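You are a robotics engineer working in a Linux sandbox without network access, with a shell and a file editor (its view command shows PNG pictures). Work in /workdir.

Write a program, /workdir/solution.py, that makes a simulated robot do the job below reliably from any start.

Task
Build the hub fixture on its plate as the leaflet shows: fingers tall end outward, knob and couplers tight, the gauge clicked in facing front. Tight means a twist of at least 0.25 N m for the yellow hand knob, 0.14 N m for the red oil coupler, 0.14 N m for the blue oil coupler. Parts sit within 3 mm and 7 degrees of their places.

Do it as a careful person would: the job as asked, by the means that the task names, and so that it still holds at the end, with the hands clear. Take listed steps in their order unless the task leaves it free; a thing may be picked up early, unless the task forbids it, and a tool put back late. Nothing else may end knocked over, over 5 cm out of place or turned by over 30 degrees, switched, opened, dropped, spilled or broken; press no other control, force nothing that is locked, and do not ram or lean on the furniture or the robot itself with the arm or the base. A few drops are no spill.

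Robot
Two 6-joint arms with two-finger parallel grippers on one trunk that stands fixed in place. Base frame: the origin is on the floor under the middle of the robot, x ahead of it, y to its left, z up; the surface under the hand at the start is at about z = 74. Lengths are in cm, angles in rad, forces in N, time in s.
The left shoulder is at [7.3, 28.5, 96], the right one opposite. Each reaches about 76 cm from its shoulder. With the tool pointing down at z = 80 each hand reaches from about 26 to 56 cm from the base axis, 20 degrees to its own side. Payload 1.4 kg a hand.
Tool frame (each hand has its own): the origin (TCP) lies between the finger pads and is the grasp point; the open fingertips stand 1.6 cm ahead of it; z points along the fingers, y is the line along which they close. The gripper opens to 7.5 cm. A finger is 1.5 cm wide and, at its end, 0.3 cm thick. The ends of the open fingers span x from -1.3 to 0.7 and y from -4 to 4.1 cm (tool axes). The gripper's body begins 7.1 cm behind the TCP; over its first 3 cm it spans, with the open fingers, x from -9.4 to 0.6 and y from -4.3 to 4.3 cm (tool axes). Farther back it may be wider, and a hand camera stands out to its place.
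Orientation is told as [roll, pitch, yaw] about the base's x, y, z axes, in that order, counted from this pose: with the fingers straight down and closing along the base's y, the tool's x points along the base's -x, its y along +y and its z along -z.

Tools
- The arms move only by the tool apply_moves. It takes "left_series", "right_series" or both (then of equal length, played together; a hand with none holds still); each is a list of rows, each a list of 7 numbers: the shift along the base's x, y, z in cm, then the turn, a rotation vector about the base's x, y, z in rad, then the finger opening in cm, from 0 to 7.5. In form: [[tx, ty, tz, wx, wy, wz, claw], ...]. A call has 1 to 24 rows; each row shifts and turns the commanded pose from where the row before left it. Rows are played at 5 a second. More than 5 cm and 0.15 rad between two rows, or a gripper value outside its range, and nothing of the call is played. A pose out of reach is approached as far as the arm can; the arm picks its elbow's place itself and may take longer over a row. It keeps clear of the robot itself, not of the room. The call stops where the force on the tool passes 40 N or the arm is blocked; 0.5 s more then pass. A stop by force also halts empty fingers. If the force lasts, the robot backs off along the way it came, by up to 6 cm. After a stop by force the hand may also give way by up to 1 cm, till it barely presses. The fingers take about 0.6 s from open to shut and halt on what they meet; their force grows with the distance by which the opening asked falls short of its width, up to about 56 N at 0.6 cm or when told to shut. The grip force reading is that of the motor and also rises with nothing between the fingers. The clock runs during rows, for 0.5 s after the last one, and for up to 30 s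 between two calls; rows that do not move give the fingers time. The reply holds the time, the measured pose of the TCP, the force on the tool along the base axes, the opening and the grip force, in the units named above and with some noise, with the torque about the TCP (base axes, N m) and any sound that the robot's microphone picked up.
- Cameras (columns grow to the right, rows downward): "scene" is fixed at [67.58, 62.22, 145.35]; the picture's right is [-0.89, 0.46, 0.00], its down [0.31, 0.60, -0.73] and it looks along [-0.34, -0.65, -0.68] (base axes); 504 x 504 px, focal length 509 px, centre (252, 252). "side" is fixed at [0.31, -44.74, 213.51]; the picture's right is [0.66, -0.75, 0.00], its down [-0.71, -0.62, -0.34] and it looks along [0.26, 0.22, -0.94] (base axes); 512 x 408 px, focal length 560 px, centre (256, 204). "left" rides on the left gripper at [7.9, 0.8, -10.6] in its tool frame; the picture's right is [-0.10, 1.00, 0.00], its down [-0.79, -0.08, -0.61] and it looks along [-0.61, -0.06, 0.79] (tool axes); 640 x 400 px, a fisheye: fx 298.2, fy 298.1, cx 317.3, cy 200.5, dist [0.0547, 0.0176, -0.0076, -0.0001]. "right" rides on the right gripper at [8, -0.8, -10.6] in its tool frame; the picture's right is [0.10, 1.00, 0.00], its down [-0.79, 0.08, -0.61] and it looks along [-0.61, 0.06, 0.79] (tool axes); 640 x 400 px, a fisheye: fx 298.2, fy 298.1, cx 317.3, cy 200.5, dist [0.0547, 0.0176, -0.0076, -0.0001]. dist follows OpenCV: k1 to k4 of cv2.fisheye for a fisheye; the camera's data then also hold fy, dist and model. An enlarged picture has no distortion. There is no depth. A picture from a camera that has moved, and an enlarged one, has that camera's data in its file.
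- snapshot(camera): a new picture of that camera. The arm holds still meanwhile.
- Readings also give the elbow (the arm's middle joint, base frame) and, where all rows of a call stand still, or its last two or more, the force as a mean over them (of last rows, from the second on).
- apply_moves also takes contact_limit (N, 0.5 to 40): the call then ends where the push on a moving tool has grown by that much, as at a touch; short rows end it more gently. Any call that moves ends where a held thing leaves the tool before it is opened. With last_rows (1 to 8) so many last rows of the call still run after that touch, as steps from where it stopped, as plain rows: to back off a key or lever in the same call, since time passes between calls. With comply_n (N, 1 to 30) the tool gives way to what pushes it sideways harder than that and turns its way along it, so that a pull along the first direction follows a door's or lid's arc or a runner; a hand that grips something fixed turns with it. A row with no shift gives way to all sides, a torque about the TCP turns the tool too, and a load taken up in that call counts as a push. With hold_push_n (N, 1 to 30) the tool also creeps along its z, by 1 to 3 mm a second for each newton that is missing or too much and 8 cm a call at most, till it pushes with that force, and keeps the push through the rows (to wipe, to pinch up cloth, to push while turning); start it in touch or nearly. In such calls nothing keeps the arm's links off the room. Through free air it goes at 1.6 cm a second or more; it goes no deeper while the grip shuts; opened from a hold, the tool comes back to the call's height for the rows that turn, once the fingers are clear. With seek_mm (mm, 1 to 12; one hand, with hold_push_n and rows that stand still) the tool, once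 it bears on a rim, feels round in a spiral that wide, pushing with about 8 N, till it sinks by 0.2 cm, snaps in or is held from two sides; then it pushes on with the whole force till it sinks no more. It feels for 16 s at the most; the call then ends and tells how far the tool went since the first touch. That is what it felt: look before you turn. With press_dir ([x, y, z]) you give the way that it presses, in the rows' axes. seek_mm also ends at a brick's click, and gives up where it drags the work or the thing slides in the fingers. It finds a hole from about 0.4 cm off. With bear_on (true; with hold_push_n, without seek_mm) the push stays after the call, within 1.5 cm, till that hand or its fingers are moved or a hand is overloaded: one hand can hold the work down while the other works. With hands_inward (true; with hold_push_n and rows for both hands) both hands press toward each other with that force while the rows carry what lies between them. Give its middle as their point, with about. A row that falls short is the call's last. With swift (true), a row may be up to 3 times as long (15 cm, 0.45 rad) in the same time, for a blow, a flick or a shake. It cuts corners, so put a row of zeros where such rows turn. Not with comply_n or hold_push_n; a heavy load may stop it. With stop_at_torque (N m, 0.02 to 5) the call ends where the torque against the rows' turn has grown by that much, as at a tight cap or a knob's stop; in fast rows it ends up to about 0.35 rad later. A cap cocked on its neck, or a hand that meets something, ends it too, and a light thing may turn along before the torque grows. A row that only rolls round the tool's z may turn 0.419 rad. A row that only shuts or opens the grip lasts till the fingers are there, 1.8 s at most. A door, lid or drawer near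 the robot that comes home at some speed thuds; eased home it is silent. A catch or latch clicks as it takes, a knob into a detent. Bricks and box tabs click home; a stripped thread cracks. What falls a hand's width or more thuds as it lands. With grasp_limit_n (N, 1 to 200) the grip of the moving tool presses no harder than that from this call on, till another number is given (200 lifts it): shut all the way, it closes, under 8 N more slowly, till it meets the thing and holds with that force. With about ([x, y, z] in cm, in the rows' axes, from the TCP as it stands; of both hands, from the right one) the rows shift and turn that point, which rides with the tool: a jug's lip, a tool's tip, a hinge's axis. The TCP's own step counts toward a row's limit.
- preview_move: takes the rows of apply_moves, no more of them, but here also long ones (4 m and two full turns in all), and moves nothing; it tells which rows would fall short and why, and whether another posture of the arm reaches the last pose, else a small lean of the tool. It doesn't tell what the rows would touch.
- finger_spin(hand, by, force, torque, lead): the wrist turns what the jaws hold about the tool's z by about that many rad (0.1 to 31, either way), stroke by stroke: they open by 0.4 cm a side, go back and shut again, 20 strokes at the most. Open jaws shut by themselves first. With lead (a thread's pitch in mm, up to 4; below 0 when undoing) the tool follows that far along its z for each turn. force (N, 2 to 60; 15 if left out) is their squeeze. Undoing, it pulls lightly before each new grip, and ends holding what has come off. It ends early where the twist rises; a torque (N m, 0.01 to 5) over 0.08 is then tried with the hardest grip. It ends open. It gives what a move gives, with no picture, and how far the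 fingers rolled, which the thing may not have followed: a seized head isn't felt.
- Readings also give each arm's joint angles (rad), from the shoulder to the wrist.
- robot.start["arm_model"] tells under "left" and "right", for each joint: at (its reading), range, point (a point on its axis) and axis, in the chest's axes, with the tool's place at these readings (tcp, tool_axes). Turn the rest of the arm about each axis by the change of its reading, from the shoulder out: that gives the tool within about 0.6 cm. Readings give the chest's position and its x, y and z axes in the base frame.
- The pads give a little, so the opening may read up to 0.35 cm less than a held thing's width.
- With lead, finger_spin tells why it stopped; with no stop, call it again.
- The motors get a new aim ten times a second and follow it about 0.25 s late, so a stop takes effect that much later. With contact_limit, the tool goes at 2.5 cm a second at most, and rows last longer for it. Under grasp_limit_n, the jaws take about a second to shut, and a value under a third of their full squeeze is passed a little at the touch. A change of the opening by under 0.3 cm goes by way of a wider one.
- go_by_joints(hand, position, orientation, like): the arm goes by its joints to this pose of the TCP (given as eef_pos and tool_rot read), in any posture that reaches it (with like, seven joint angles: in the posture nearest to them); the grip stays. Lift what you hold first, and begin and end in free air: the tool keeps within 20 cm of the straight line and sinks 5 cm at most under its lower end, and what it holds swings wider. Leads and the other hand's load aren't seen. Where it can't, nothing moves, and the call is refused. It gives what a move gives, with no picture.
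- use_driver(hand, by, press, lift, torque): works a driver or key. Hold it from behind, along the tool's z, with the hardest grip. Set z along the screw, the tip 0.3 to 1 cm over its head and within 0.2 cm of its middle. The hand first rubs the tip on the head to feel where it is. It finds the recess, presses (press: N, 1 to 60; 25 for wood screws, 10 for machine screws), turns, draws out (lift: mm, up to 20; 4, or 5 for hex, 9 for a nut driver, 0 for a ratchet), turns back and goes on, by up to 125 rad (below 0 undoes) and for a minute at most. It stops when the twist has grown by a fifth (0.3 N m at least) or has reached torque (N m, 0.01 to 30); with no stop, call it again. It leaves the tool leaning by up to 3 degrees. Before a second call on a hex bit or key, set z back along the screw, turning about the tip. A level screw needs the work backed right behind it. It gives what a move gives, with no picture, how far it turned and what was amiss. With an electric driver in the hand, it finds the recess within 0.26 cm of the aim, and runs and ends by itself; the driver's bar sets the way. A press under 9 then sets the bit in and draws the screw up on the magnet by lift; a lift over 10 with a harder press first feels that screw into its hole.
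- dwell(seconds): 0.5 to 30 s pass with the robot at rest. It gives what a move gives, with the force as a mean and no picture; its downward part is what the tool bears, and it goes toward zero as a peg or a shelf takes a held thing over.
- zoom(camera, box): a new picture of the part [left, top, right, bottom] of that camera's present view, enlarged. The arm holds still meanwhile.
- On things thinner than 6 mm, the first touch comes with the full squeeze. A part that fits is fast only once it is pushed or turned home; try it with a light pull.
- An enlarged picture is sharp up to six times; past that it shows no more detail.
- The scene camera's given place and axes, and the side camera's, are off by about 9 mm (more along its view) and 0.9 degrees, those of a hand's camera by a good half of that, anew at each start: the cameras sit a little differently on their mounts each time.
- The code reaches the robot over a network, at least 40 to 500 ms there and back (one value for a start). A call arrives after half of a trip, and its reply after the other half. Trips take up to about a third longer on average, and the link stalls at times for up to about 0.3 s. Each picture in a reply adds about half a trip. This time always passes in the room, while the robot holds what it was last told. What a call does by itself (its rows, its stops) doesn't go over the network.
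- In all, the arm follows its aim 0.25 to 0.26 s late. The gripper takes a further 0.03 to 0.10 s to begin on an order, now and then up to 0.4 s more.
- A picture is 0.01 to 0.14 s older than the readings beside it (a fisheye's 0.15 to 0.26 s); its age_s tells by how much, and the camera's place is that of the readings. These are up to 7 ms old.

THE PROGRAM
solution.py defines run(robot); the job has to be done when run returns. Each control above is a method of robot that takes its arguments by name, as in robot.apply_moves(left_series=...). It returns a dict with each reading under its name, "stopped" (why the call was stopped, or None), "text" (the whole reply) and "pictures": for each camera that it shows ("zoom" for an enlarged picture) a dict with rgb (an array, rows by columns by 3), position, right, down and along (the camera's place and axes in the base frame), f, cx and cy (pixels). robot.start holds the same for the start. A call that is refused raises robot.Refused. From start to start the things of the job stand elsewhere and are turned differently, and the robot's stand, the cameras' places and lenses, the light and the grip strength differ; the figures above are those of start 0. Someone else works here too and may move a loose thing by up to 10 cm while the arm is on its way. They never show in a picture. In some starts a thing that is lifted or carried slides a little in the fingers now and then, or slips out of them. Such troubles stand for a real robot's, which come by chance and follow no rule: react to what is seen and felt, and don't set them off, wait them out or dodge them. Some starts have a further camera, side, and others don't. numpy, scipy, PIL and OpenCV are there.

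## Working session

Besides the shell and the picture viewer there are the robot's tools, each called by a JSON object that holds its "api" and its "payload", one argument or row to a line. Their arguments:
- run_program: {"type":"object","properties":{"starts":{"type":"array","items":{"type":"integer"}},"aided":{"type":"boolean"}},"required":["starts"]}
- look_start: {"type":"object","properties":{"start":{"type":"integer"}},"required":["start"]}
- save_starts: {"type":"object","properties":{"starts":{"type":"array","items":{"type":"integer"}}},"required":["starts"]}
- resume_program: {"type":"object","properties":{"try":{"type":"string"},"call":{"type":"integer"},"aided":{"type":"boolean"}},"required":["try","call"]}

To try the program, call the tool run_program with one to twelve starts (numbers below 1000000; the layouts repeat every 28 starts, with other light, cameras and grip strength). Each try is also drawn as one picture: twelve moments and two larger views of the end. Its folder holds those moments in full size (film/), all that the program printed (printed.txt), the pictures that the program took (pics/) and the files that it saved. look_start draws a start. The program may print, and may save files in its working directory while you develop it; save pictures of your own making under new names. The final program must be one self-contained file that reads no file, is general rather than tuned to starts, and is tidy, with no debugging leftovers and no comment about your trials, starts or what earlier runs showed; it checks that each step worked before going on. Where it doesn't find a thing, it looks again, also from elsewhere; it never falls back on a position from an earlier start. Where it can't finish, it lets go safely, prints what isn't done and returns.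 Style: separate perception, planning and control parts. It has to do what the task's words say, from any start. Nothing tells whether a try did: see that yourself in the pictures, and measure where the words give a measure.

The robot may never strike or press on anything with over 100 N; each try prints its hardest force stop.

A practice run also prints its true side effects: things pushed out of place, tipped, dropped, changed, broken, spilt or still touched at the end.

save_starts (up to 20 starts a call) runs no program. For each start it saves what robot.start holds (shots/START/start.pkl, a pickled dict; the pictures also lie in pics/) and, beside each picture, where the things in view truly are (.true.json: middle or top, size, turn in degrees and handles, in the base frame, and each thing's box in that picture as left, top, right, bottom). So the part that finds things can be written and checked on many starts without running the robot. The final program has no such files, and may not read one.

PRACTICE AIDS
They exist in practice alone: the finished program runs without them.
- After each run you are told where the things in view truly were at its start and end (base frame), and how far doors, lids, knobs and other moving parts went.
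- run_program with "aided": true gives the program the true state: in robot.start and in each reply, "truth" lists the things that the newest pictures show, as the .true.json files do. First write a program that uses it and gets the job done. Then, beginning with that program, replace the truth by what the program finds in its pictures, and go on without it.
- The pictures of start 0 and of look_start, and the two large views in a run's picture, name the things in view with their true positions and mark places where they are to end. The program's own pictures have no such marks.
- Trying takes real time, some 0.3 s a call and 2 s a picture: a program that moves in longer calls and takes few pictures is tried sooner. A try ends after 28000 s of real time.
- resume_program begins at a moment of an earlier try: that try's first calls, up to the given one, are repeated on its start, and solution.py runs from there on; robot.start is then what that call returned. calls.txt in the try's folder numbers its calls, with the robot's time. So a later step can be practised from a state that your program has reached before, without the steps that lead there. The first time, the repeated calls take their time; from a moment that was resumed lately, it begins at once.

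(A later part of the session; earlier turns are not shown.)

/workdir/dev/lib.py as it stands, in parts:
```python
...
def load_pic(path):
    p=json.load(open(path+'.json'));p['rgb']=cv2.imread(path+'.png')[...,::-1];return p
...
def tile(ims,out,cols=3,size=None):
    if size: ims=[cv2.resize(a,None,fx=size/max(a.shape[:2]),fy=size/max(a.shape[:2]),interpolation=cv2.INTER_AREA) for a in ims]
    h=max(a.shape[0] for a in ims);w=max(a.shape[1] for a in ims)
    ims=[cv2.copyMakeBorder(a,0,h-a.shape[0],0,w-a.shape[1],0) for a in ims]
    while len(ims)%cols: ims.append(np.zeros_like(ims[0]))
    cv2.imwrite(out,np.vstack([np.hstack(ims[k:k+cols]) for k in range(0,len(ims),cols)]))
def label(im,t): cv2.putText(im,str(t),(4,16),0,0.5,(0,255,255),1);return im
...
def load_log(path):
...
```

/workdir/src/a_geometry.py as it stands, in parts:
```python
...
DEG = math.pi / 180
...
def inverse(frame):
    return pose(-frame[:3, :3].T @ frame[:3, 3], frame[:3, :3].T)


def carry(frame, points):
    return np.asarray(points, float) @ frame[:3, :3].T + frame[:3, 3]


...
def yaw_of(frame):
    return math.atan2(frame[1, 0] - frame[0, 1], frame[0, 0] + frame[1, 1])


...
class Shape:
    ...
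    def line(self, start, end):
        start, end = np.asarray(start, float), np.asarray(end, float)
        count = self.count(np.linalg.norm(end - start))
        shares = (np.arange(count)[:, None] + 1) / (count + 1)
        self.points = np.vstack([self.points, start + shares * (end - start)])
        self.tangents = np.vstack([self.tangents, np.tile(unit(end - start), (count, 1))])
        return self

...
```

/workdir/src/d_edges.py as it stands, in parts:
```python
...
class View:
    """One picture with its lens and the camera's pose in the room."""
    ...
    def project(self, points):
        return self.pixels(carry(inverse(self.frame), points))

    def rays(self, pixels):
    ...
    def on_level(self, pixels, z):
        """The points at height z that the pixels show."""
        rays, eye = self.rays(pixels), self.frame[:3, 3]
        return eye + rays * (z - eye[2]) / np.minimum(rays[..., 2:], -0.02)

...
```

```bash
cd /workdir && cat src/g_arm.py dev/e6.py dev/lib.py dev/mk.sh w/geo.py
```

```text
# =============================================================================
# Control: one arm with its gripper and camera
# =============================================================================

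FRICTION_LAG = np.array([0.005, 0.013, 0.007, 0.006, 0.006, 0.005])


def told_tool(reply, side):
    rotation = Rotation.from_euler("xyz", reply[side + "_tool_rot"]).as_matrix() @ TOOL_DOWN
    return pose(reply[side + "_eef_pos"], rotation)


class Arm:
    """Moves an arm along joint paths, leading each joint by the lag that its friction causes."""

    def __init__(self, robot, side):
        self.robot, self.side = robot, side
        told_camera = View(robot.start["pictures"][side]).given
        self.linkage = Linkage(side, inverse(told_tool(robot.start, side)) @ told_camera)
        self._read(robot.start)
        self.command, self.opening = self.joints.copy(), OPEN
        self.sag, self.heading = np.zeros(6), np.zeros(6)

    def _read(self, reply):
        self.reply = reply
        self.joints = self.linkage.told_joints(told_tool(reply, self.side))
        self.gap = reply[self.side + "_finger_gap"]

    @property
    def tool(self):
        return self.linkage.tool(self.joints)

    def _rows(self, start, end):
        """The fewest even steps between two joint commands that rows can take."""
        for count in itertools.count(1):
            aims = np.linspace(start, end, count + 1)
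            tools = [self.linkage.told_pose(aim) for aim in aims]
            steps = np.array([np.r_[(after - before)[:3, 3], turn_vector(after[:3, :3] @ before[:3, :3].T)]
                              for before, after in zip(tools, tools[1:])])
            if (np.linalg.norm(steps.reshape(-1, 2, 3), axis=2) < (4.9, 0.148)).all():
                return [step + [float(self.opening)] for step in steps.tolist()], list(aims[1:])

    def play(self, commands, **options):
        """Send joint commands as rows; gives the reason if the robot stopped short."""
        pieces = [self._rows(start, end) for start, end in zip([self.command] + list(commands), commands)]
        rows, aims = (sum(lists, []) for lists in zip(*pieces))
        for first in range(0, len(rows), 24):
            self._read(self.robot.apply_moves(**{self.side + "_series": rows[first:first + 24]}, **options))
            self.command = aims[min(first + 24, len(rows)) - 1]
            if self.reply["stopped"]:
                self.command, self.sag, self.heading = self.joints.copy(), np.zeros(6), np.zeros(6)
                return self.reply["stopped"]
        return None

    def follow(self, path, rest=1, free=True, **options):
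        """Go through the joint readings of the path; in free air the sag is learnt on the way."""
        commands, last = [], self.joints
        for joints in path:
            self.heading = np.where(np.abs(joints - last) > 0.001, np.sign(joints - last), self.heading)
            commands.append(np.clip(joints + self.sag + FRICTION_LAG * self.heading,
                                    JOINT_LOW - (0, 0, 0.1, 0, 0, 0), JOINT_HIGH))
            last = joints
        stopped = self.play(commands + commands[-1:] * rest, **options)
        if free and not stopped:
            self.sag += 0.6 * np.clip(last - self.joints, -0.03, 0.03)
        return stopped

    def look(self, point=None, width=10.0):
        """A picture of the hand's camera, enlarged to about this width around the point if one is given."""
        if point is None:
            picture = self.robot.snapshot(camera=self.side)["pictures"][self.side]
        else:
            whole = View(self.robot.start["pictures"][self.side], self.linkage.camera(self.joints))
            size = np.array([whole.width, whole.height])
            half = 0.5 * width * whole.focal[0] / np.linalg.norm(point - whole.frame[:3, 3])
            half = int(np.clip(half, 40, size.min() / 2))
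            centre = np.clip(whole.project(point), half, size - half).astype(int)
            box = [*(centre - half).tolist(), *(centre + half).tolist()]
            picture = self.robot.zoom(camera=self.side, box=box)["pictures"]["zoom"]
        view = View(picture)
        view.linkage, view.gap = self.linkage, self.gap
        view.joints = self.linkage.told_joints(view.given @ inverse(self.linkage.told_mount))
        view.locate()
        return view


import pickle,time
def blobs(mask,amin=12):
    n,lab,st,c=cv2.connectedComponentsWithStats(mask.astype(np.uint8));return [c[i] for i in range(1,n) if st[i,4]>=amin]
def find_plate(v):
    r,g,b=np.moveaxis(v.rgb.astype(float)+8,2,0);best=Fit(None)
    for a in blobs((r>1.7*g)&(r>1.6*b)):
        for c in blobs((b>1.7*r)&(b>1.25*g)):
            A,C=v.on_level(np.array([a,c]),78.1);d=C-A
            if not 4.3<np.linalg.norm(d)<7.5: continue
            yaw=math.atan2(d[1],d[0])
            if abs(yaw)>0.8: continue
            f=fit_shape(v,PLATE,upright(*C,yaw)@pose((0,14.5,-2.5)),[2,2,2,.08,.08,.1],(24,16,8,4,3))
            if f.support*f.count>best.support*best.count: best=f
    return best
def tool_pose(p,yaw,tilt=0,roll=0): return pose(p,about_z(yaw)@about_y(-tilt)@about_x(roll)@TOOL_DOWN)
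def goq(a,q,rest=2):
    n=max(2,int(np.abs(q-a.joints).max()/0.1));return a.follow([a.joints+(q-a.joints)*(i+1)/n for i in range(n)],rest=rest)
def aimed(a,target,dist,azim,elev,row):
    # camera at given direction from the target, which shows at the given angle above the optical axis
    eye=target+dist*np.array([-math.cos(elev)*math.cos(azim),-math.cos(elev)*math.sin(azim),math.sin(elev)])
    T=tool_pose((0,0,0),azim,math.pi/2-elev+row-37.6*DEG);return shifted(T,eye-carry(T,a.linkage.mount[:3,3]))
def run(robot):
    t0=time.time();log=[];arms={k:Arm(robot,k) for k in('right','left')};rng=np.random.default_rng(0)
    def shot(a,tag,*args):
        v=a.look(*args);log.append((tag,v));return v
    park=np.array([-0.7,0.1,1.5,1.2,1.57,0])
    for a in arms.values(): goq(a,park)
    plate=None;S=[];Ls=[a.linkage for a in arms.values()]
    for a in arms.values():
        L=a.linkage;m=L.mirror
        for yaw,r,tilt in ((-0.5,30,0.15),(-0.35,42,0.3),(0.0,28,0.0),(0.0,42,0.3),(0.45,30,0.1),(0.45,42,0.3),(0.85,34,0.1),(0.8,44,0.3)):
            T=tool_pose(L.shoulder+(r*math.cos(yaw),m*r*math.sin(yaw),-2),m*yaw*0.7,tilt);q=L.joints(T);assert joint_margin(q)>0,(yaw,r,q)
            goq(a,q);v=shot(a,'survey')
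            if yaw==0 and r==28:
                z=shot(a,'hand',carry(a.tool,(0,0,-0.5)),14)
                f=fit_shape(z,finger_outline(a.gap),a.tool,[.6,.6,.6,.008,.008,.008],(40,24,16,8,4,3));
                z.screens=[];f=fit_shape(z,finger_outline(a.gap),a.tool,[.6,.6,.6,.008,.008,.008],(40,24,16,8,4,3))
                M=inverse(f.frame)@z.frame;L.mount_seen=twist_of(inverse(L.told_mount)@M)
                J=np.stack([twist_of(M@twist(-1e-4*e)@inverse(M))/1e-4 for e in np.eye(6)],1);L.mount_information=J.T@f.information@J*0.3
                print(a.side,'hand',f.support,f.count,L.mount_seen.round(3),np.sqrt(np.diag(np.linalg.inv(L.mount_information+1e-3*np.eye(6)))).round(3))
            f=find_plate(v)
            if f.support>0.6 and f.count>150:
                S.append(Sighting(L,v.joints,inverse(v.frame)@f.frame,f.information))
                if plate is None: plate=upright(*f.frame[:2,3],75.6,yaw_of(f.frame))
                plate=calibrate(Ls,S,plate)
        n=0;mid=carry(plate,(0,-4,0))
        for tries in range(3000):
            if n==8: break
            az=math.atan2(*(mid-L.shoulder)[1::-1])+rng.uniform(-1.8,1.8)
            T=aimed(a,mid,rng.uniform(24,34),az,rng.uniform(45,85)*DEG,rng.uniform(12,20)*DEG)@pose(rotation=about_x(rng.uniform(-.2,.2)));q=L.joints(T)
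            if joint_margin(q)<0.1 or T[2,3]<90 or carry(inverse(plate)@T,[(-9,0,-7),(11,0,-12),(0,0,0)])[:,0].max()>14: continue
            goq(a,q);v=shot(a,'cal');n+=1
            f=max([fit_shape(v,PLATE,plate,[1,1,1,.03,.03,.03],(16,8,4,3)),find_plate(v)],key=lambda f:f.support*f.count)
            if f.support>0.55: S.append(Sighting(L,v.joints,inverse(v.frame)@f.frame,f.information));plate=calibrate(Ls,S,plate,2)
            print(round(f.support,2),end=' ')
        print(len(S),plate[:3,3],L.errors.round(3))
        goq(a,park)
    tr=robot.start['truth'];get=lambda n:[np.array(t['centre']) for t in tr if n in t['name']]
    targets=[('body',get('body')[0],17),('collet',get('collet')[0],7),('cone',get('cone')[0],6),('spring',get('spring')[0],5),('dowel',get('dowel')[0],5),('pin',get('pin')[0],6),('finger',max(get('finger'),key=lambda p:-p[1]),6),('knob',np.array([41,21.5,75]),9),
        ('rack',carry(plate,(-15.5,-26,2)),12),('gauge',carry(plate,(-15.5,-32.5,4)),12),('rack2',carry(plate,(-14,-2,0)),24),('ports',carry(plate,(0,-14.5,2.5)),18),('hole',carry(plate,(-2.1,5.1,0)),4),('stud',carry(plate,(0,0,8)),6)]
    cur=None
    for name,p,w in targets:
        a=arms['left' if p[1]>-8 else 'right'];L=a.linkage
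        if cur is not None and cur is not a: goq(cur,park)
        cur=a;used=[]
        for elev in (80,55,55,32,32):
            for tries in range(500):
                az=rng.uniform(-3,3);T=aimed(a,p,rng.uniform(22,29),az,elev*DEG,17*DEG);q=L.joints(T);pts=carry(T,[(-9,0,-7),(11,0,-12),(0,0,1.8)])
                if joint_margin(q)<0.1 or pts[:,2].min()<(87 if np.hypot(*(pts[:,:2]-plate[:2,3]).T).min()<12 else 84.5) or carry(inverse(plate),pts)[:,0].max()>14 or any(abs(wrap(az-u))<0.9*(1-tries/500) for u in used): continue
                up=lambda q:q-[0,0.2,0,0,0,0]
                goq(a,up(a.joints),0);goq(a,up(q),0);goq(a,q);shot(a,name,p,w*1.2);used.append(az);break
            else: print('no',name,elev,end=';')
        goq(a,a.joints-[0,0.2,0,0,0,0],0)
    for tag,v in log: v.tone=None;v.screens=[];v.side='right' if v.linkage.mirror>0 else 'left';v.linkage=None
    pickle.dump(dict(views=[(t,v.__dict__) for t,v in log],links={k:a.linkage.__dict__ for k,a in arms.items()},plate=plate,truth=tr),open('log.pkl','wb'));print('real',time.time()-t0)
import glob,os,sys,pickle,json,time
exec(''.join(open(f).read() for f in sorted(glob.glob('/workdir/src/*.py'))))
def load_pic(path):
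    p=json.load(open(path+'.json'));p['rgb']=cv2.imread(path+'.png')[...,::-1];return p
def overlay(view,items,scale=1,others=(),img=None):
    im=cv2.resize(view.rgb[...,::-1],None,fx=scale,fy=scale,interpolation=cv2.INTER_CUBIC) if img is None else img
    for k,(shape,frame) in enumerate(items):
        _,px,_,_=seen_edges(view,shape,inverse(view.frame)@frame,others)
        for p in (px+0.5)*scale-0.5: cv2.circle(im,(int(round(p[0]*16)),int(round(p[1]*16))),12,[(0,255,0),(0,0,255),(255,0,255),(0,255,255)][k%4],-1,cv2.LINE_AA,4)
    return im
def tile(ims,out,cols=3,size=None):
    if size: ims=[cv2.resize(a,None,fx=size/max(a.shape[:2]),fy=size/max(a.shape[:2]),interpolation=cv2.INTER_AREA) for a in ims]
    h=max(a.shape[0] for a in ims);w=max(a.shape[1] for a in ims)
    ims=[cv2.copyMakeBorder(a,0,h-a.shape[0],0,w-a.shape[1],0) for a in ims]
    while len(ims)%cols: ims.append(np.zeros_like(ims[0]))
    cv2.imwrite(out,np.vstack([np.hstack(ims[k:k+cols]) for k in range(0,len(ims),cols)]))
def label(im,t): cv2.putText(im,str(t),(4,16),0,0.5,(0,255,255),1);return im
np.set_printoptions(precision=3,suppress=True,linewidth=200)
def load_log(path):
    d=pickle.load(open(path,'rb'));Ls={}
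    for k,x in d['links'].items(): L=Linkage.__new__(Linkage);L.__dict__.update(x);Ls[k]=L
    V=[]
    for t,x in d['views']:
        v=View.__new__(View);v.__dict__.update(x);v.linkage=Ls[v.side];v.locate();v.tag=t;v._grains={}
        v.tone=cv2.GaussianBlur(np.log(v.rgb.astype(np.float32)+24),(0,0),0.8);V.append(v)
    d['V']=V;d['L']=Ls;return d
#!/bin/bash
cd /workdir; cat src/*.py "$@" > solution.py; python -m py_compile solution.py && wc -l solution.py
exec(open('dev/multi.py').read())
d=load_log('runs/014_start0/log.pkl');V=d['V'];tr=d['truth'];P=d['plate'];Z=73.55
def truth(n,i=0):
    t=[t for t in tr if n in t['name']][i];return upright(t['centre'][0],t['centre'][1],74,t.get('turn',t.get('yaw',0))*DEG)
def crop(v,items,size=480,pad=1.25):
    sh,fr=items[0];px=v.project(carry(fr,sh.corners));c=(px.min(0)+px.max(0))/2;h=(px.max(0)-px.min(0)).max()/2*pad;s=size/2/h
    M=np.array([[s,0,size/2-s*c[0]],[0,s,size/2-s*c[1]]]);im=cv2.warpAffine(v.rgb[...,::-1],M,(size,size),flags=cv2.INTER_CUBIC)
    im=(255*(im/255.)**0.75).astype(np.uint8)
    for k,(sh,fr) in enumerate(items):
        _,px,_,_=seen_edges(v,sh,inverse(v.frame)@fr)
        for p in px@M[:,:2].T+M[:,2]: cv2.circle(im,(int(round(p[0]*16)),int(round(p[1]*16))),14,[(0,255,0),(0,0,255),(255,0,255)][k%3],-1,cv2.LINE_AA,4)
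    return im
def go(fac,par,free,idx,fr,reaches=(10,6,4,3),yaw=0.001,show=None,first=(16,12,8),rad=2.0,zs=0.1,xy=.3):
    obs=[]
    for i in idx:
        v=V[i];f=fit_shape(v,fac(par),slide_shape(v,fac(par),fr,rad)[0],[xy,xy,.1,.003,.003,yaw],first);obs.append(dict(view=v,frame=f.frame,spread=[.15,.15,zs,.003,.003,yaw],prior=pose((*f.frame[:2,3],fr[2,3]),about_z(yaw_of(f.frame)))))
    for r in reaches: par=refine(fac,par,free,obs,r,2,verbose=r==reaches[-1])
    print('   at',np.array([np.r_[o['frame'][:3,3]-fr[:3,3],wrap(yaw_of(o['frame'])-yaw_of(fr))/DEG] for o in obs]).round(2).tolist())
    return par,[crop(o['view'],[(fac(par),o['frame'])]) for o in obs]
U=lambda x,y:upright(x,y,0)
```

View /workdir/start0/pics/000_scene.png

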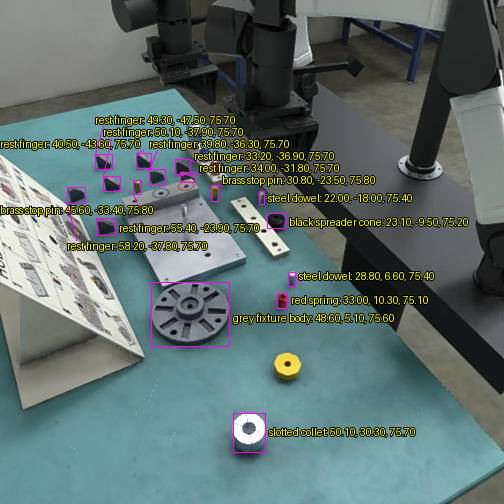

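View /workdir/start0/pics/000_side.png

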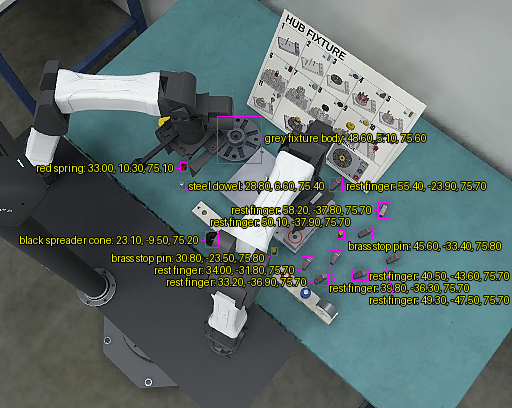

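```bash
cd /workdir && cat dev/multi.py && ls shots/0 shots/0/pics && cat shots/0/pics/*scene*.true.json | head -c 2500; ls runs/014_start0/pics | head -8; ls pics
```

```text
# offline multi-view fit of shape parameters
exec(open('/workdir/dev/lib.py').read())
_counts=[None,None]
_orig=Shape.count
def _count(self,length):
    if _counts[1] is not None: return next(_counts[1])
    c=_orig(self,length)
    if _counts[0] is not None: _counts[0].append(c)
    return c
Shape.count=_count
def refine(factory,par,free,obs,reach=3,rounds=3,sig=0.3,verbose=True):
    """obs: list of dict(view,frame,spread,others,prior)"""
    par=dict(par)
    for it in range(rounds):
        _counts[:]=[[],None];sh=factory(par);cs=_counts[0];var=[]
        for k in free:
            _counts[:]=[None,iter(cs)];var.append(factory({**par,k:par[k]+0.01}))
        _counts[:]=[None,None]
        H=np.eye(len(free))/sig**2;g=np.zeros(len(free));sup=[]
        for o in obs:
            v=o['view'];f=fit_shape(v,sh,o['frame'],o['spread'],(reach,3),o.get('others',()),o.get('prior'));o['frame']=f.frame;o['fit']=f;sup.append(f.support)
            if f.count<10: continue
            loc=inverse(v.frame)@f.frame;pts,px,nr,seen=seen_edges(v,sh,loc,o.get('others',()))
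            off,st=v.crossings(px,nr,reach);w=max(0.8,0.4*reach);vote=st/(st+0.12)*np.exp(-0.5*(off/w)**2);b=vote.argmax(1)[:,None]
            miss=np.take_along_axis(off,b,1)[:,0];wt=np.take_along_axis(vote,b,1)[:,0]/(2*w)**2
            _,J=edge_slopes(v,loc,pts,nr);eye=inverse(loc)[:3,3]
            K=np.stack([((v.pixels(carry(loc,s.edges(eye)[0][seen]))-px)*nr).sum(1)/0.01 for s in var],1)
            A=J.T@(J*wt[:,None])+np.diag(np.asarray(o['spread'],float)**-2);B=J.T@(K*wt[:,None])
            H+=K.T@(K*wt[:,None])-B.T@np.linalg.solve(A,B);g+=K.T@(wt*miss)-B.T@np.linalg.solve(A,J.T@(wt*miss)-np.diag(np.asarray(o['spread'],float)**-2)@twist_of(inverse(o['prior'])@o['frame']))
        d=np.linalg.solve(H,g)
        for k,x in zip(free,d): par[k]+=np.clip(x,-.06,.06)
    sd=np.sqrt(np.diag(np.linalg.inv(H)))
    if verbose: print('support',np.round(np.mean(sup),3),' '.join(f'{k}={par[k]:.3f}({s:.3f})' for k,s in zip(free,sd)))
    return par
def crude_hand(gap):
    s=Shape(1);h=gap/2
    for m in (1,-1):
        a=[(x,m*y,1.7) for x in(-0.7,0.7) for y in (h-0.2,h+0.5)];b=[(x,m*y,-0.5) for x in(-1.4,0.8) for y in (h-0.2,h+1)];c=[(x,m*y,-7) for x in(-6,1) for y in (h-0.2,h+3.6)]
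        s.solids+=[Solid(a+b),Solid(b+c)]
    s.solids.append(Solid([(x,y,z) for x in (-9.4,1.2) for y in (-h-3.6,h+3.6) for z in (-6.2,-20)]));return s
R0=np.diag([-1.,1,-1])
def read_pose(l,k): return pose(l[k+'_eef_pos'],Rotation.from_euler('xyz',l[k+'_tool_rot']).as_matrix()@R0)
def mk_view(k,l,pic):
    v=View(pic);v.tool=read_pose(l,k);v.side=k;v.l=l;v.screens=[(crude_hand(l[k+'_finger_gap']),inverse(v.given)@v.tool)];return v
def plate(p):
    s=Shape(0.5)
    s.box(-p['hx'],p['hx'],p['y0'],p['y1'],-p['th'],0).box(-p['mx'],p['mx'],p['py']-p['mw'],p['py']+p['mw'],0,p['mh'])
    for m in (1,-1):
        s.ring(p['dr'],0,m*p['dx'],-m*p['dy'])
        for y in (p['s0'],p['s1']): s.ring(p['sr'],p['sz'],m*p['sx'],y).ring(p['si'],p['sz'],m*p['sx'],y)
    for x in (-p['px'],0):
        for r in ('ro','ri','pr'): s.ring(p[r],p['mh'],x,p['py'])
    s.ring(p['gr'],p['mh'],p['px'],p['py'])
    s.barrel(p['tr'],0,p['tz']).ring(p['tt'],p['tz'])
    return s
PL=dict(hx=8.5,y0=-17.3,y1=9.0,th=1.5,mx=8.2,py=-14.75,mw=2.0,mh=2.4,dr=0.72,dx=2.143,dy=5.174,s0=-10.15,s1=7.95,sr=0.45,si=0.2,sz=0.1,sx=7.42,px=5.95,ro=1.8,ri=1.55,pr=0.6,gr=0.6,tr=0.5,tz=9.4,tt=0.45)
def score(v,sh,fr,reach=2):
    pts,px,nr,_=seen_edges(v,sh,inverse(v.frame)@fr)
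    if len(pts)<20: return 0
    off,st=v.crossings(px,nr,reach,1);return (st/(st+0.12)).sum()
PL=dict(hx=8.5,y0=-17,y1=9.0,th=1.6,mx=8.0,py=-14.5,mw=2.0,mh=2.5,dr=0.62,dx=2.105,dy=5.081,s0=-10.,s1=7.8,sr=0.42,si=0.19,sz=0.14,sx=7.3,px=5.8,ro=1.8,ri=1.5,pr=0.52,gr=0.5,tr=0.49,tz=9.45,tt=0.39)
def blobs(mask,amin=12):
    n,lab,st,c=cv2.connectedComponentsWithStats(mask.astype(np.uint8));return [c[i] for i in range(1,n) if st[i,4]>=amin]
def find_plate(v,sh):
    r,g,b=np.moveaxis(v.rgb.astype(float)+8,2,0);best=Fit(None)
    for a in blobs((r>1.7*g)&(r>1.6*b)):
        for c in blobs((b>1.7*r)&(b>1.25*g)):
            A,C=v.on_level(np.array([a,c]),78.1);d=C-A
            if not 4.3<np.linalg.norm(d)<7.5: continue
            yaw=math.atan2(d[1],d[0])
            if abs(yaw)>0.8: continue
            f=fit_shape(v,sh,upright(*C,yaw)@pose((0,14.5,-2.5)),[2,2,2,.08,.08,.1],(24,16,8,4,3))
            if f.support*f.count>best.support*best.count: best=f
    return best
shots/0:
pics
start.pkl

shots/0/pics:
000_left.json
000_left.png
000_left.true.json
000_right.json
000_right.png
000_right.true.json
000_scene.json
000_scene.png
000_scene.true.json
000_side.json
000_side.png
000_side.true.json
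{"time_s": 0.0, "things": [{"name": "steel dowel", "centre": [28.8, 6.6, 75.4], "size": [1.2, 1.2, 2.8], "yaw": -17.0, "tilt": 0, "foot_top_z": [74.0, 76.8], "box": [288, 272, 295, 286]}, {"name": "brass stop pin", "centre": [45.6, -33.4, 75.8], "size": [1.4, 1.4, 3.7], "yaw": -6.0, "tilt": 0, "foot_top_z": [74.0, 77.6], "box": [133, 180, 141, 194]}, {"name": "steel dowel", "centre": [22.0, -18.0, 75.4], "size": [1.2, 1.2, 2.8], "yaw": -93.0, "tilt": 0, "foot_top_z": [74.0, 76.8], "box": [259, 191, 264, 204]}, {"name": "brass stop pin", "centre": [30.8, -23.5, 75.8], "size": [1.4, 1.4, 3.7], "yaw": 180.0, "tilt": 0, "foot_top_z": [74.0, 77.6], "box": [211, 185, 218, 201]}, {"name": "grey fixture body", "centre": [48.6, 5.1, 75.6], "size": [13.6, 13.6, 3.2], "yaw": -166.0, "tilt": 0, "foot_top_z": [74.0, 77.2], "box": [151, 282, 229, 346]}, {"name": "rest finger", "centre": [34.0, -31.8, 75.7], "size": [3.1, 1.2, 3.4], "yaw": 1.0, "tilt": 0, "foot_top_z": [74.0, 77.4], "box": [180, 172, 195, 182]}, {"name": "rest finger", "centre": [33.2, -36.9, 75.7], "size": [3.1, 1.2, 3.4], "yaw": -18.0, "tilt": 0, "foot_top_z": [74.0, 77.4], "box": [175, 159, 190, 174]}, {"name": "rest finger", "centre": [39.8, -36.3, 75.7], "size": [3.1, 1.2, 3.4], "yaw": 3.0, "tilt": 0, "foot_top_z": [74.0, 77.4], "box": [149, 169, 165, 184]}, {"name": "rest finger", "centre": [40.5, -43.6, 75.7], "size": [3.1, 1.2, 3.4], "yaw": -32.0, "tilt": 0, "foot_top_z": [74.0, 77.4], "box": [136, 153, 151, 168]}, {"name": "rest finger", "centre": [55.4, -23.9, 75.7], "size": [3.1, 1.2, 3.4], "yaw": -10.0, "tilt": 0, "foot_top_z": [74.0, 77.4], "box": [96, 218, 115, 235]}, {"name": "rest finger", "centre": [50.1, -37.9, 75.7], "size": [3.1, 1.2, 3.4], "yaw": -26.0, "tilt": 0, "foot_top_z": [74.0, 77.4], "box":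 [103, 176, 120, 191]}, {"name": "rest finger", "centre": [58.2, -37.8, 75.7], "size": [3.1, 1.2, 3.4], "yaw": 16.0, "tilt": 0, "foot_top_z": [74.0, 77.4], "box": [67, 187, 85, 203]}, {"name": "rest finger", "centre": [49.3, -47.5, 75.7], "size": [3.1, 1.2, 3.4], "yaw": -27.0, "tilt": 0, "foot_top_z": [74.0, 77.4], "box": [95, 154, 112, 169]}, {"name": "red spring", "centre": [33.0, 10.3, 75.1], "size": [1.7, 1.7, 2.2], "yaw": 8.0, "tilt": 0, "foot_top_z": [74.0, 76.2], "box": [277, 293, 287, 308]}, {"name": "slotted collet", "centre": [50.1, 30.3, 75.7], "size": [4.6, 4.6, 3.4], "yaw": 132.0, "tilt": 0, "foot_top_z": [74.0, 77.4], "box": [233, 413, 265, 452]}, {"name": "black spreader cone000_left.json
000_left.png
000_right.json
000_right.png
000_scene.json
000_scene.png
000_side.json
000_side.png
```

```bash
cd /workdir && cat > w/t.py <<'E'
exec(open('dev/lib.py').read())
d=load_log('runs/014_start0/log.pkl');V=d['V']
print([(i,v.tag,v.side[0]) for i,v in enumerate(V)])
tile([label(V[i].rgb[...,::-1].copy(),i) for i in (0,1,2,4,5,6,7,8)],'w/a.png',2)
E
OMP_NUM_THREADS=1 python w/t.py
```

```text
[(0, 'survey', 'r'), (1, 'survey', 'r'), (2, 'survey', 'r'), (3, 'hand', 'r'), (4, 'survey', 'r'), (5, 'survey', 'r'), (6, 'survey', 'r'), (7, 'survey', 'r'), (8, 'survey', 'r'), (9, 'cal', 'r'), (10, 'cal', 'r'), (11, 'cal', 'r'), (12, 'cal', 'r'), (13, 'cal', 'r'), (14, 'cal', 'r'), (15, 'cal', 'r'), (16, 'cal', 'r'), (17, 'survey', 'l'), (18, 'survey', 'l'), (19, 'survey', 'l'), (20, 'hand', 'l'), (21, 'survey', 'l'), (22, 'survey', 'l'), (23, 'survey', 'l'), (24, 'survey', 'l'), (25, 'survey', 'l'), (26, 'cal', 'l'), (27, 'cal', 'l'), (28, 'cal', 'l'), (29, 'cal', 'l'), (30, 'cal', 'l'), (31, 'cal', 'l'), (32, 'cal', 'l'), (33, 'cal', 'l'), (34, 'body', 'l'), (35, 'body',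 'l'), (36, 'body', 'l'), (37, 'body', 'l'), (38, 'body', 'l'), (39, 'collet', 'l'), (40, 'collet', 'l'), (41, 'collet', 'l'), (42, 'collet', 'l'), (43, 'collet', 'l'), (44, 'cone', 'r'), (45, 'cone', 'r'), (46, 'cone', 'r'), (47, 'cone', 'r'), (48, 'cone', 'r'), (49, 'spring', 'l'), (50, 'spring', 'l'), (51, 'spring', 'l'), (52, 'spring', 'l'), (53, 'spring', 'l'), (54, 'dowel', 'l'), (55, 'dowel', 'l'), (56, 'dowel', 'l'), (57, 'dowel', 'l'), (58, 'dowel', 'l'), (59, 'pin', 'r'), (60, 'pin', 'r'), (61, 'pin', 'r'), (62, 'pin', 'r'), (63, 'pin', 'r'), (64, 'finger', 'r'), (65, 'finger', 'r'), (66, 'finger', 'r'), (67, 'finger', 'r'), (68, 'finger', 'r'), (69, 'knob', 'l'), (70, 'knob', 'l'), (71, 'knob', 'l'), (72, 'knob', 'l'), (73, 'knob', 'l'), (74, 'rack', 'r'), (75, 'rack', 'r'), (76, 'rack', 'r'), (77, 'rack', 'r'), (78, 'rack', 'r'), (79, 'gauge', 'r'), (80, 'gauge', 'r'), (81, 'gauge', 'r'), (82, 'gauge', 'r'), (83, 'gauge', 'r'), (84, 'rack2', 'r'), (85, 'rack2', 'r'), (86, 'rack2', 'r'), (87, 'rack2', 'r'), (88, 'rack2', 'r'), (89, 'ports', 'r'), (90, 'ports', 'r'), (91, 'ports', 'r'), (92, 'ports', 'r'), (93, 'ports', 'r'), (94, 'hole', 'l'), (95, 'hole', 'l'), (96, 'hole', 'l'), (97, 'hole', 'l'), (98, 'hole', 'l'), (99, 'stud', 'r'), (100, 'stud', 'r'), (101, 'stud', 'r'), (102, 'stud', 'r'), (103, 'stud', 'r')]
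```

View /workdir/w/a.png

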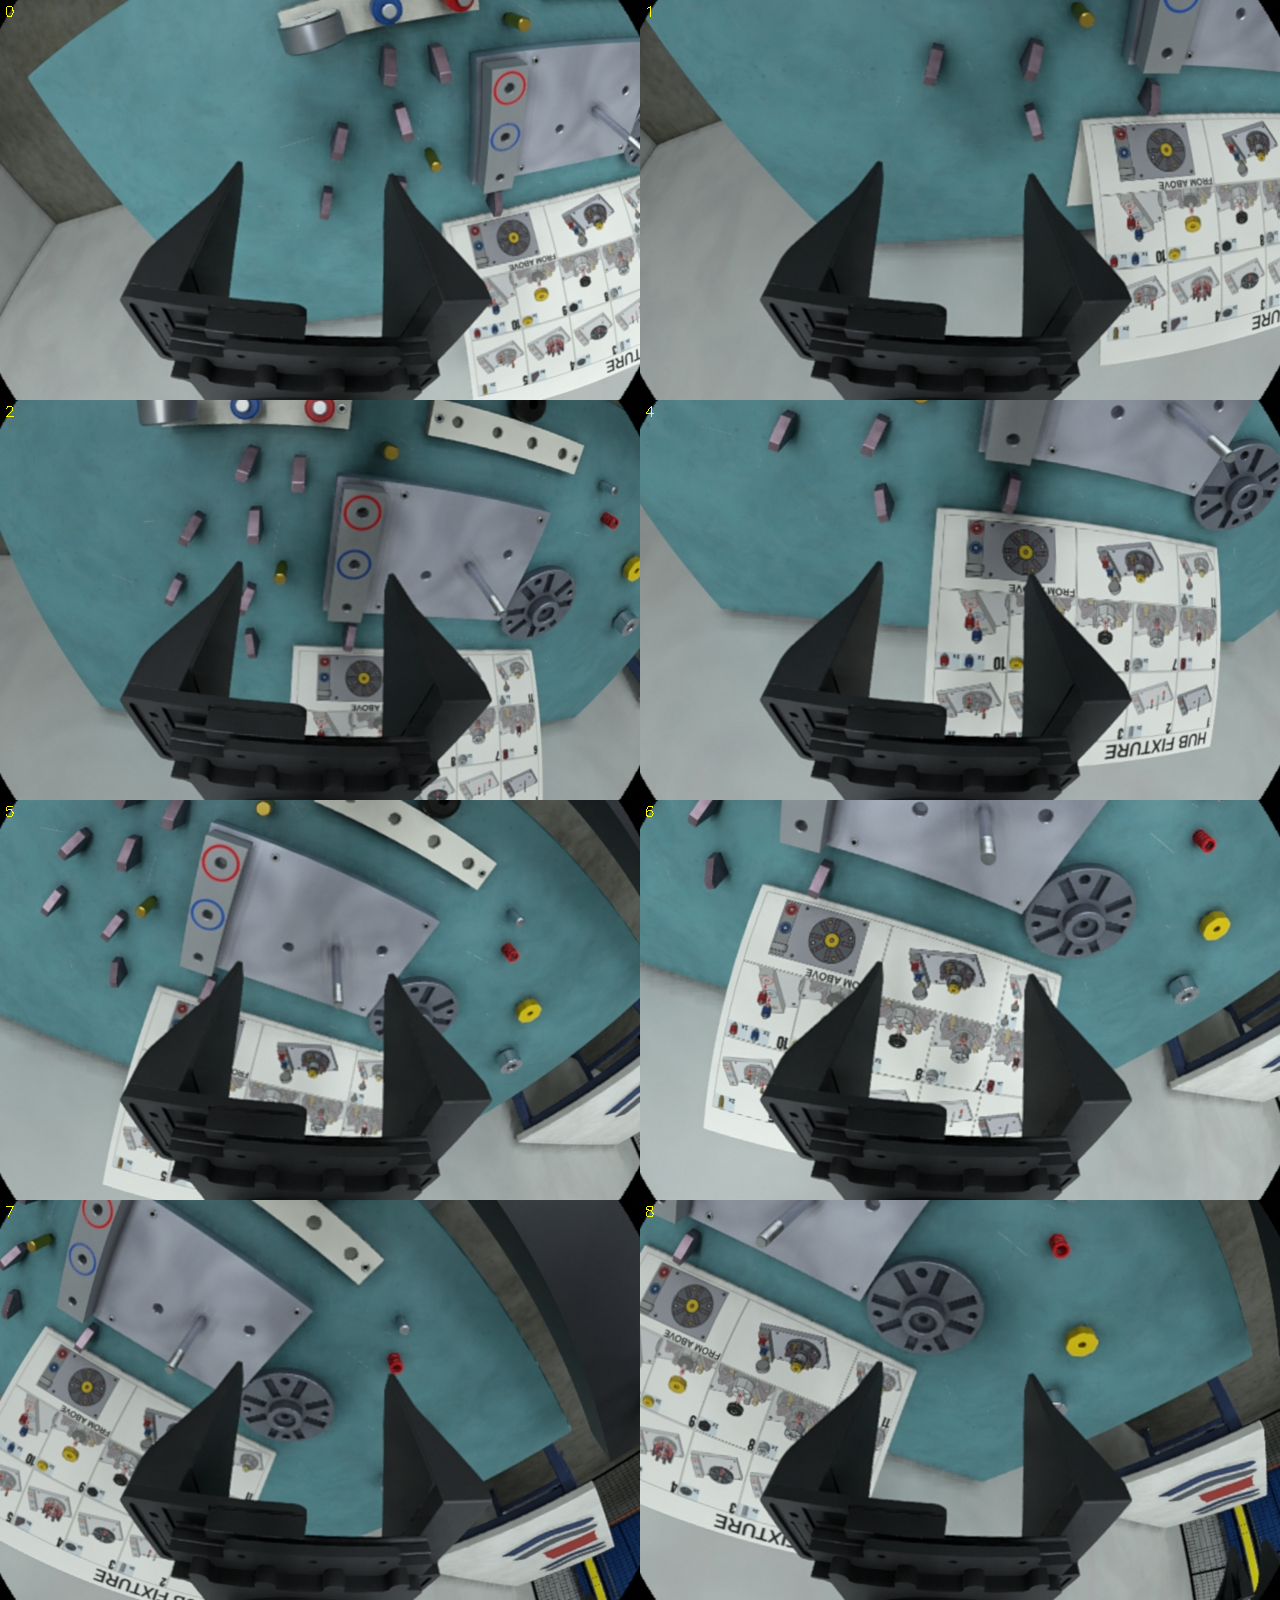

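View /workdir/w/m_scene0.png

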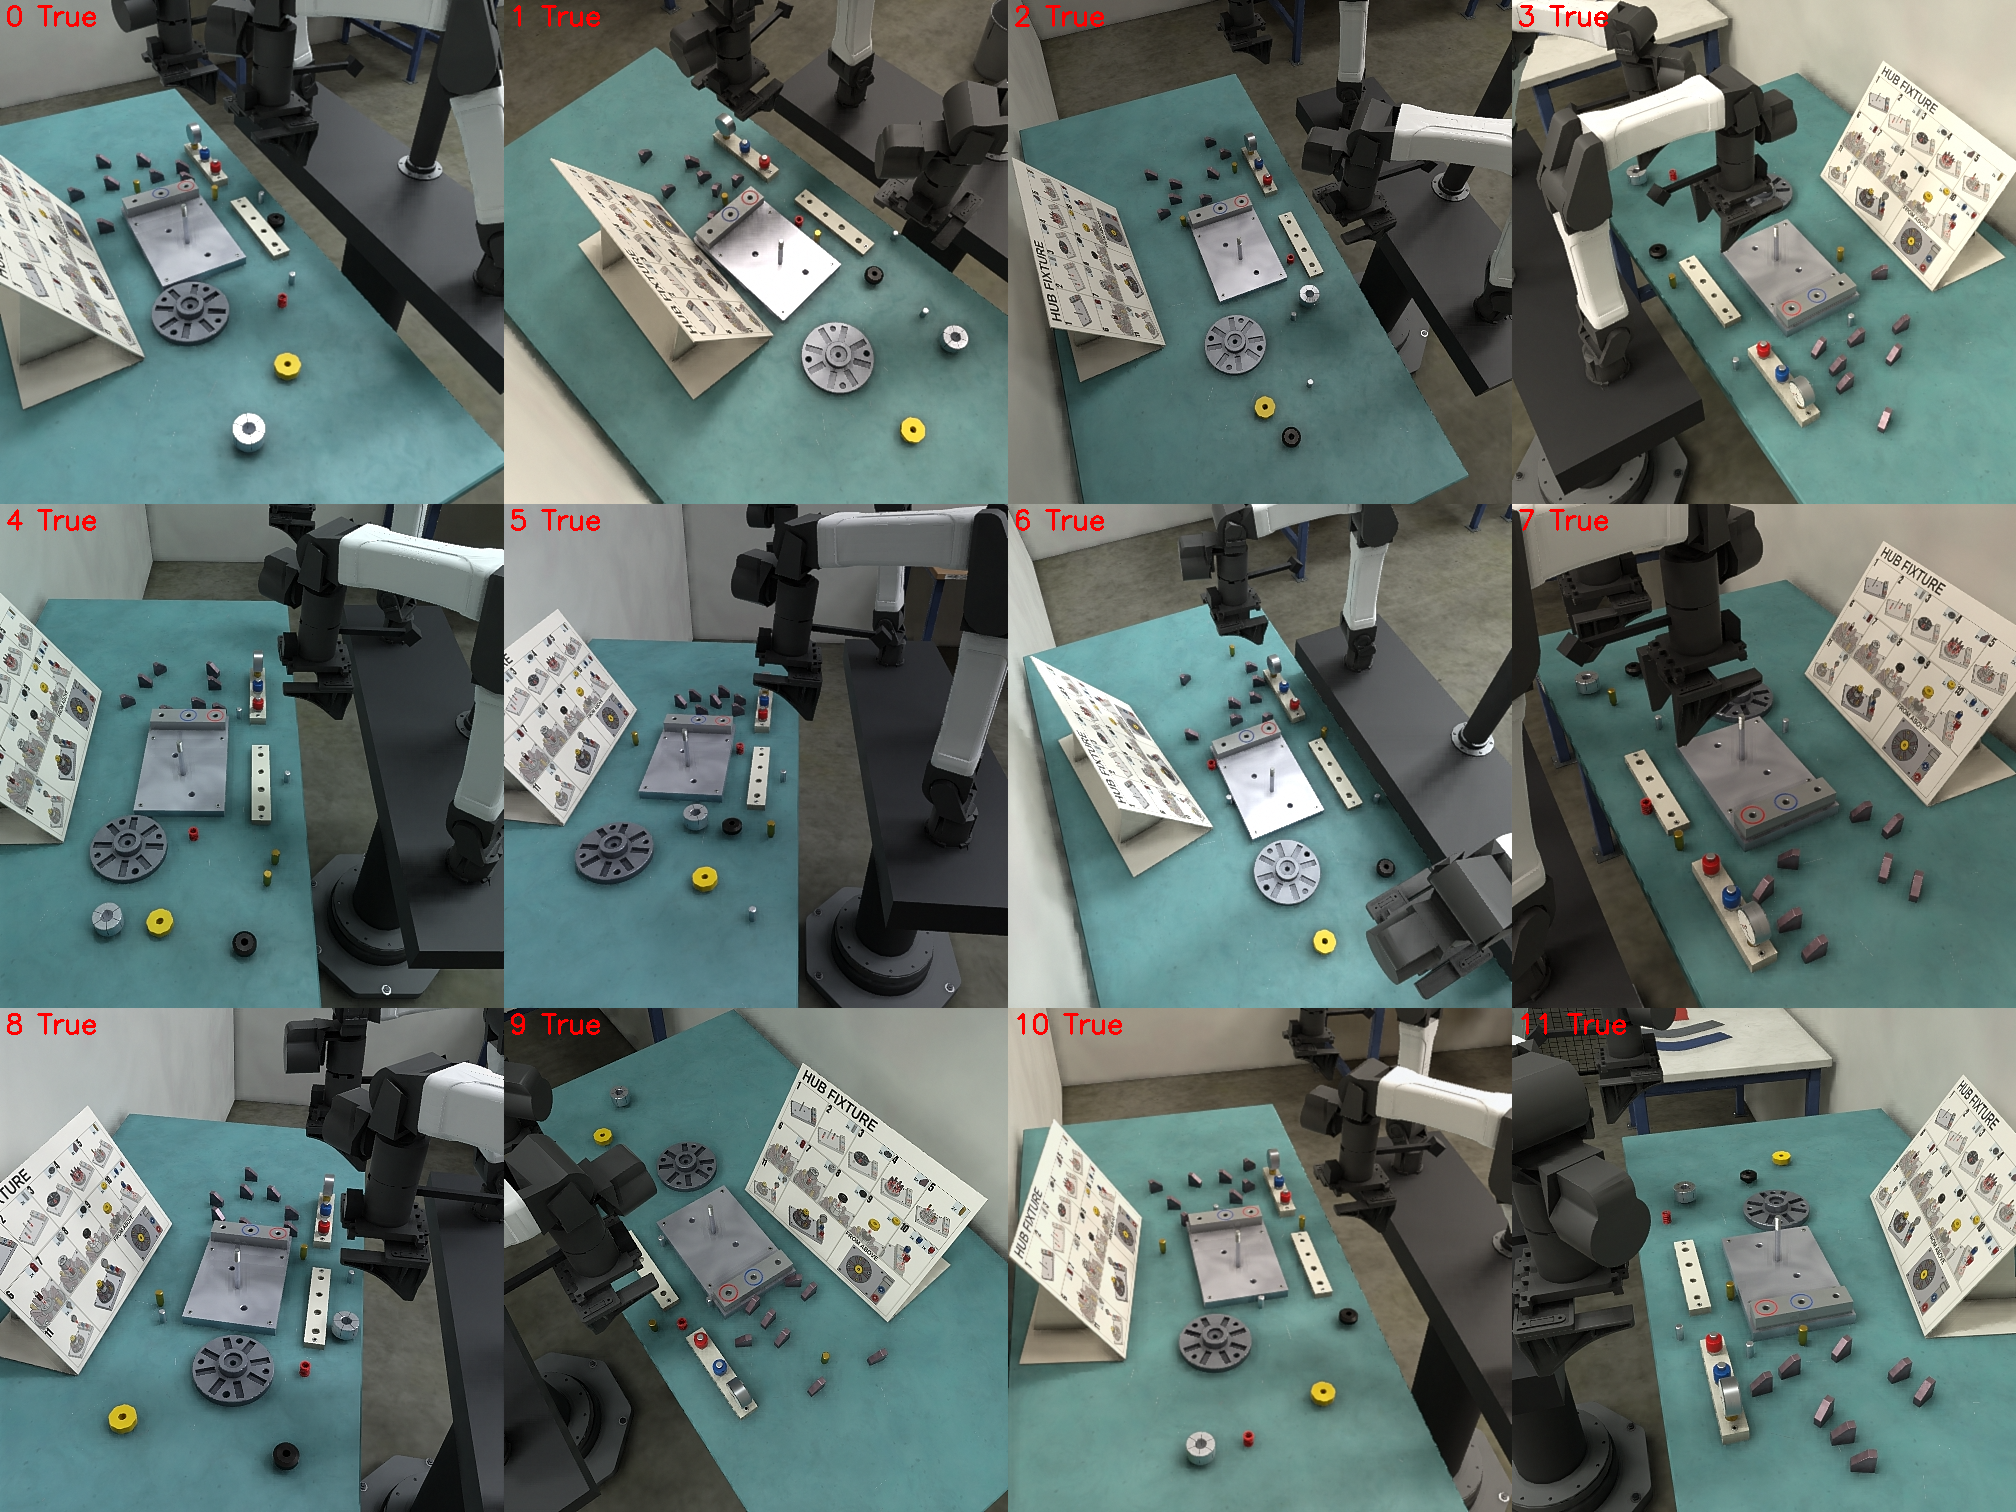

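View /workdir/w/lay.png

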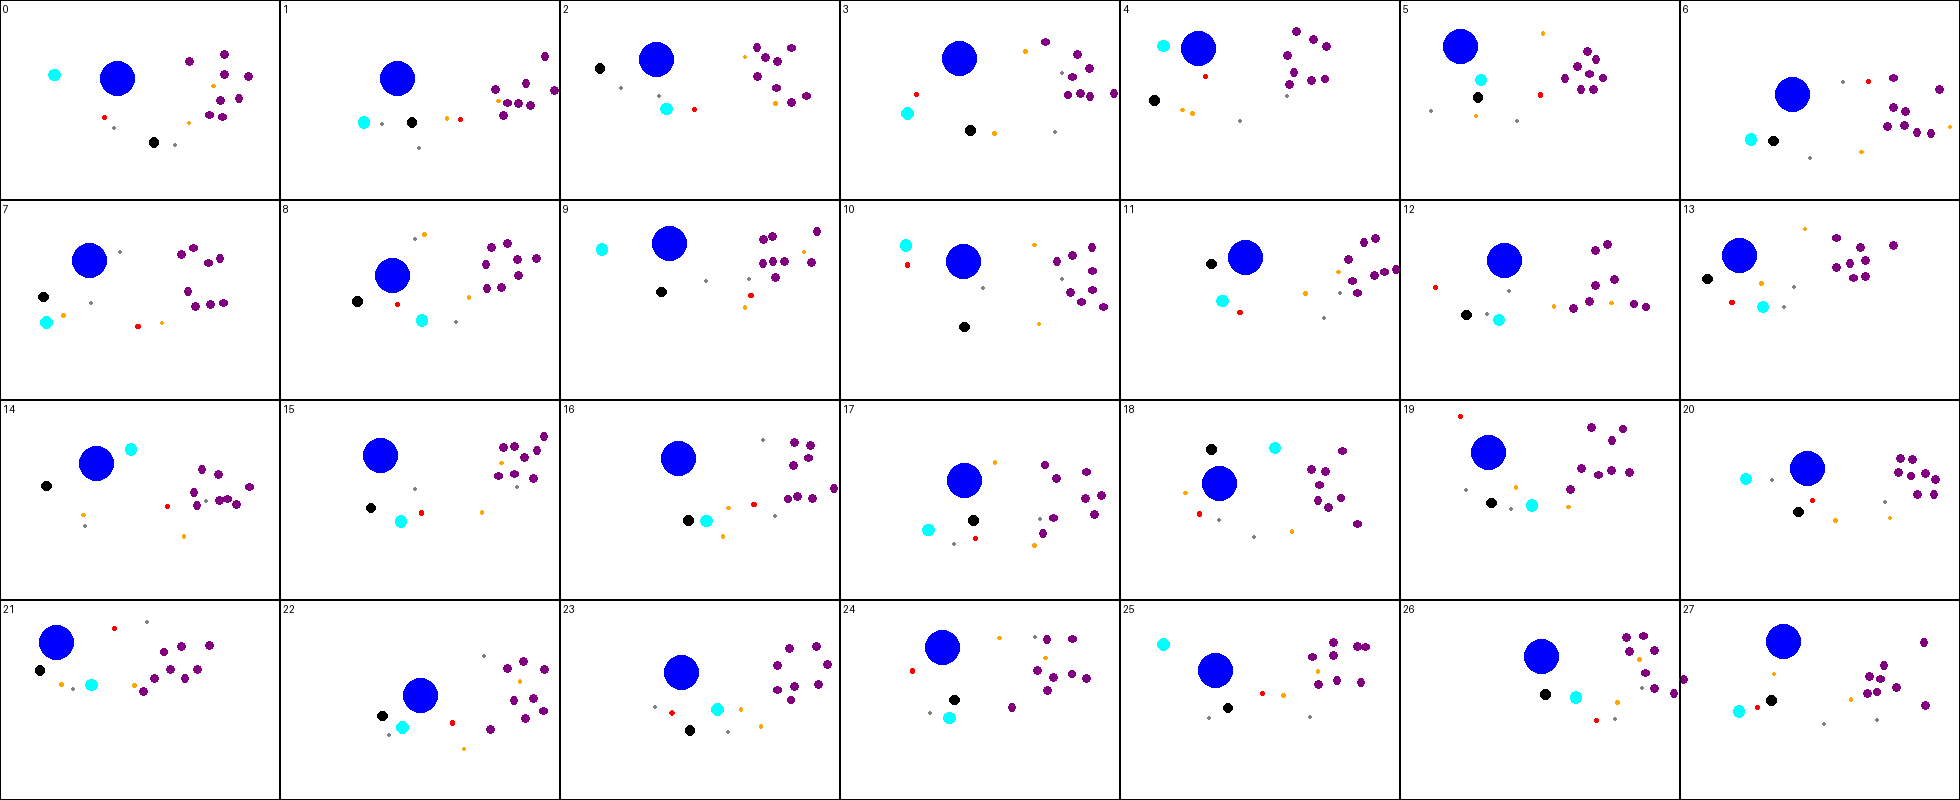

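```bash
cd /workdir && cat > w/t.py <<'E'
exec(open('dev/lib.py').read())
d=load_log('runs/014_start0/log.pkl');V=d['V'];P=d['plate']
def tri(obs):
    A=np.zeros((3,3));b=np.zeros(3)
    for v,px in obs:
        v=V[v] if isinstance(v,int) else v
        r=v.rays(np.array(px,float));M=np.eye(3)-np.outer(r,r);A+=M;b+=M@v.frame[:3,3]
    return np.linalg.solve(A,b)
f=lambda p:carry(inverse(P),p).round(1)
print('front r',f(tri([(4,(297,107)),(1,(443,118)),(6,(122,85)),(0,(443,222))])))
print('front l',f(tri([(4,(578,148)),(6,(421,176)),(8,(277,170))])))
print('top r',f(tri([(1,(460,364)),(6,(65,326)),(0,(472,398)),(5,(103,385))])))
print('top l',f(tri([(4,(570,345)),(8,(192,340))])))
for v,px in((0,(28,77)),(7,(570,228)),(8,(611,157)),(8,(343,280)),(4,(80,208))): print('table',f(V[v].on_level(np.array(px),73.55)))
print(P[:3,3],yaw_of(P)/DEG)
sc=View(load_pic('shots/0/pics/000_scene'));sd=View(load_pic('shots/0/pics/000_side'))
im=[cv2.resize(v.rgb[...,::-1],None,fx=1.6,fy=1.6) for v in(sc,sd)]
for z,c in((80,(0,0,255)),(85,(0,255,0)),(90,(255,0,0))):
  for v,i in zip((sc,sd),im):
    for x in (12,15):
      p=v.project(np.array([(x,-40,z),(x,40,z)]))*1.6;cv2.line(i,tuple(p[0].astype(int)),tuple(p[1].astype(int)),c,1)
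tile([(255*(i/255.)**0.6).astype(np.uint8) for i in im],'w/a.png',2)
E
OMP_NUM_THREADS=1 python w/t.py
```

```text
front r [ 16.9 -20.2  -1.4]
front l [15.6 20.9 -0.6]
top r [ 31.4 -20.1  23.8]
top l [26.6 16.9 23.6]
table [-23.2 -68.3  -2. ]
table [-24.   60.6  -2. ]
table [-23.6  62.1  -2. ]
table [45.7 60.6 -2. ]
table [ 45.7 -68.1  -2. ]
[ 41.468 -11.656  75.6  ] -1.2868856903001802
```

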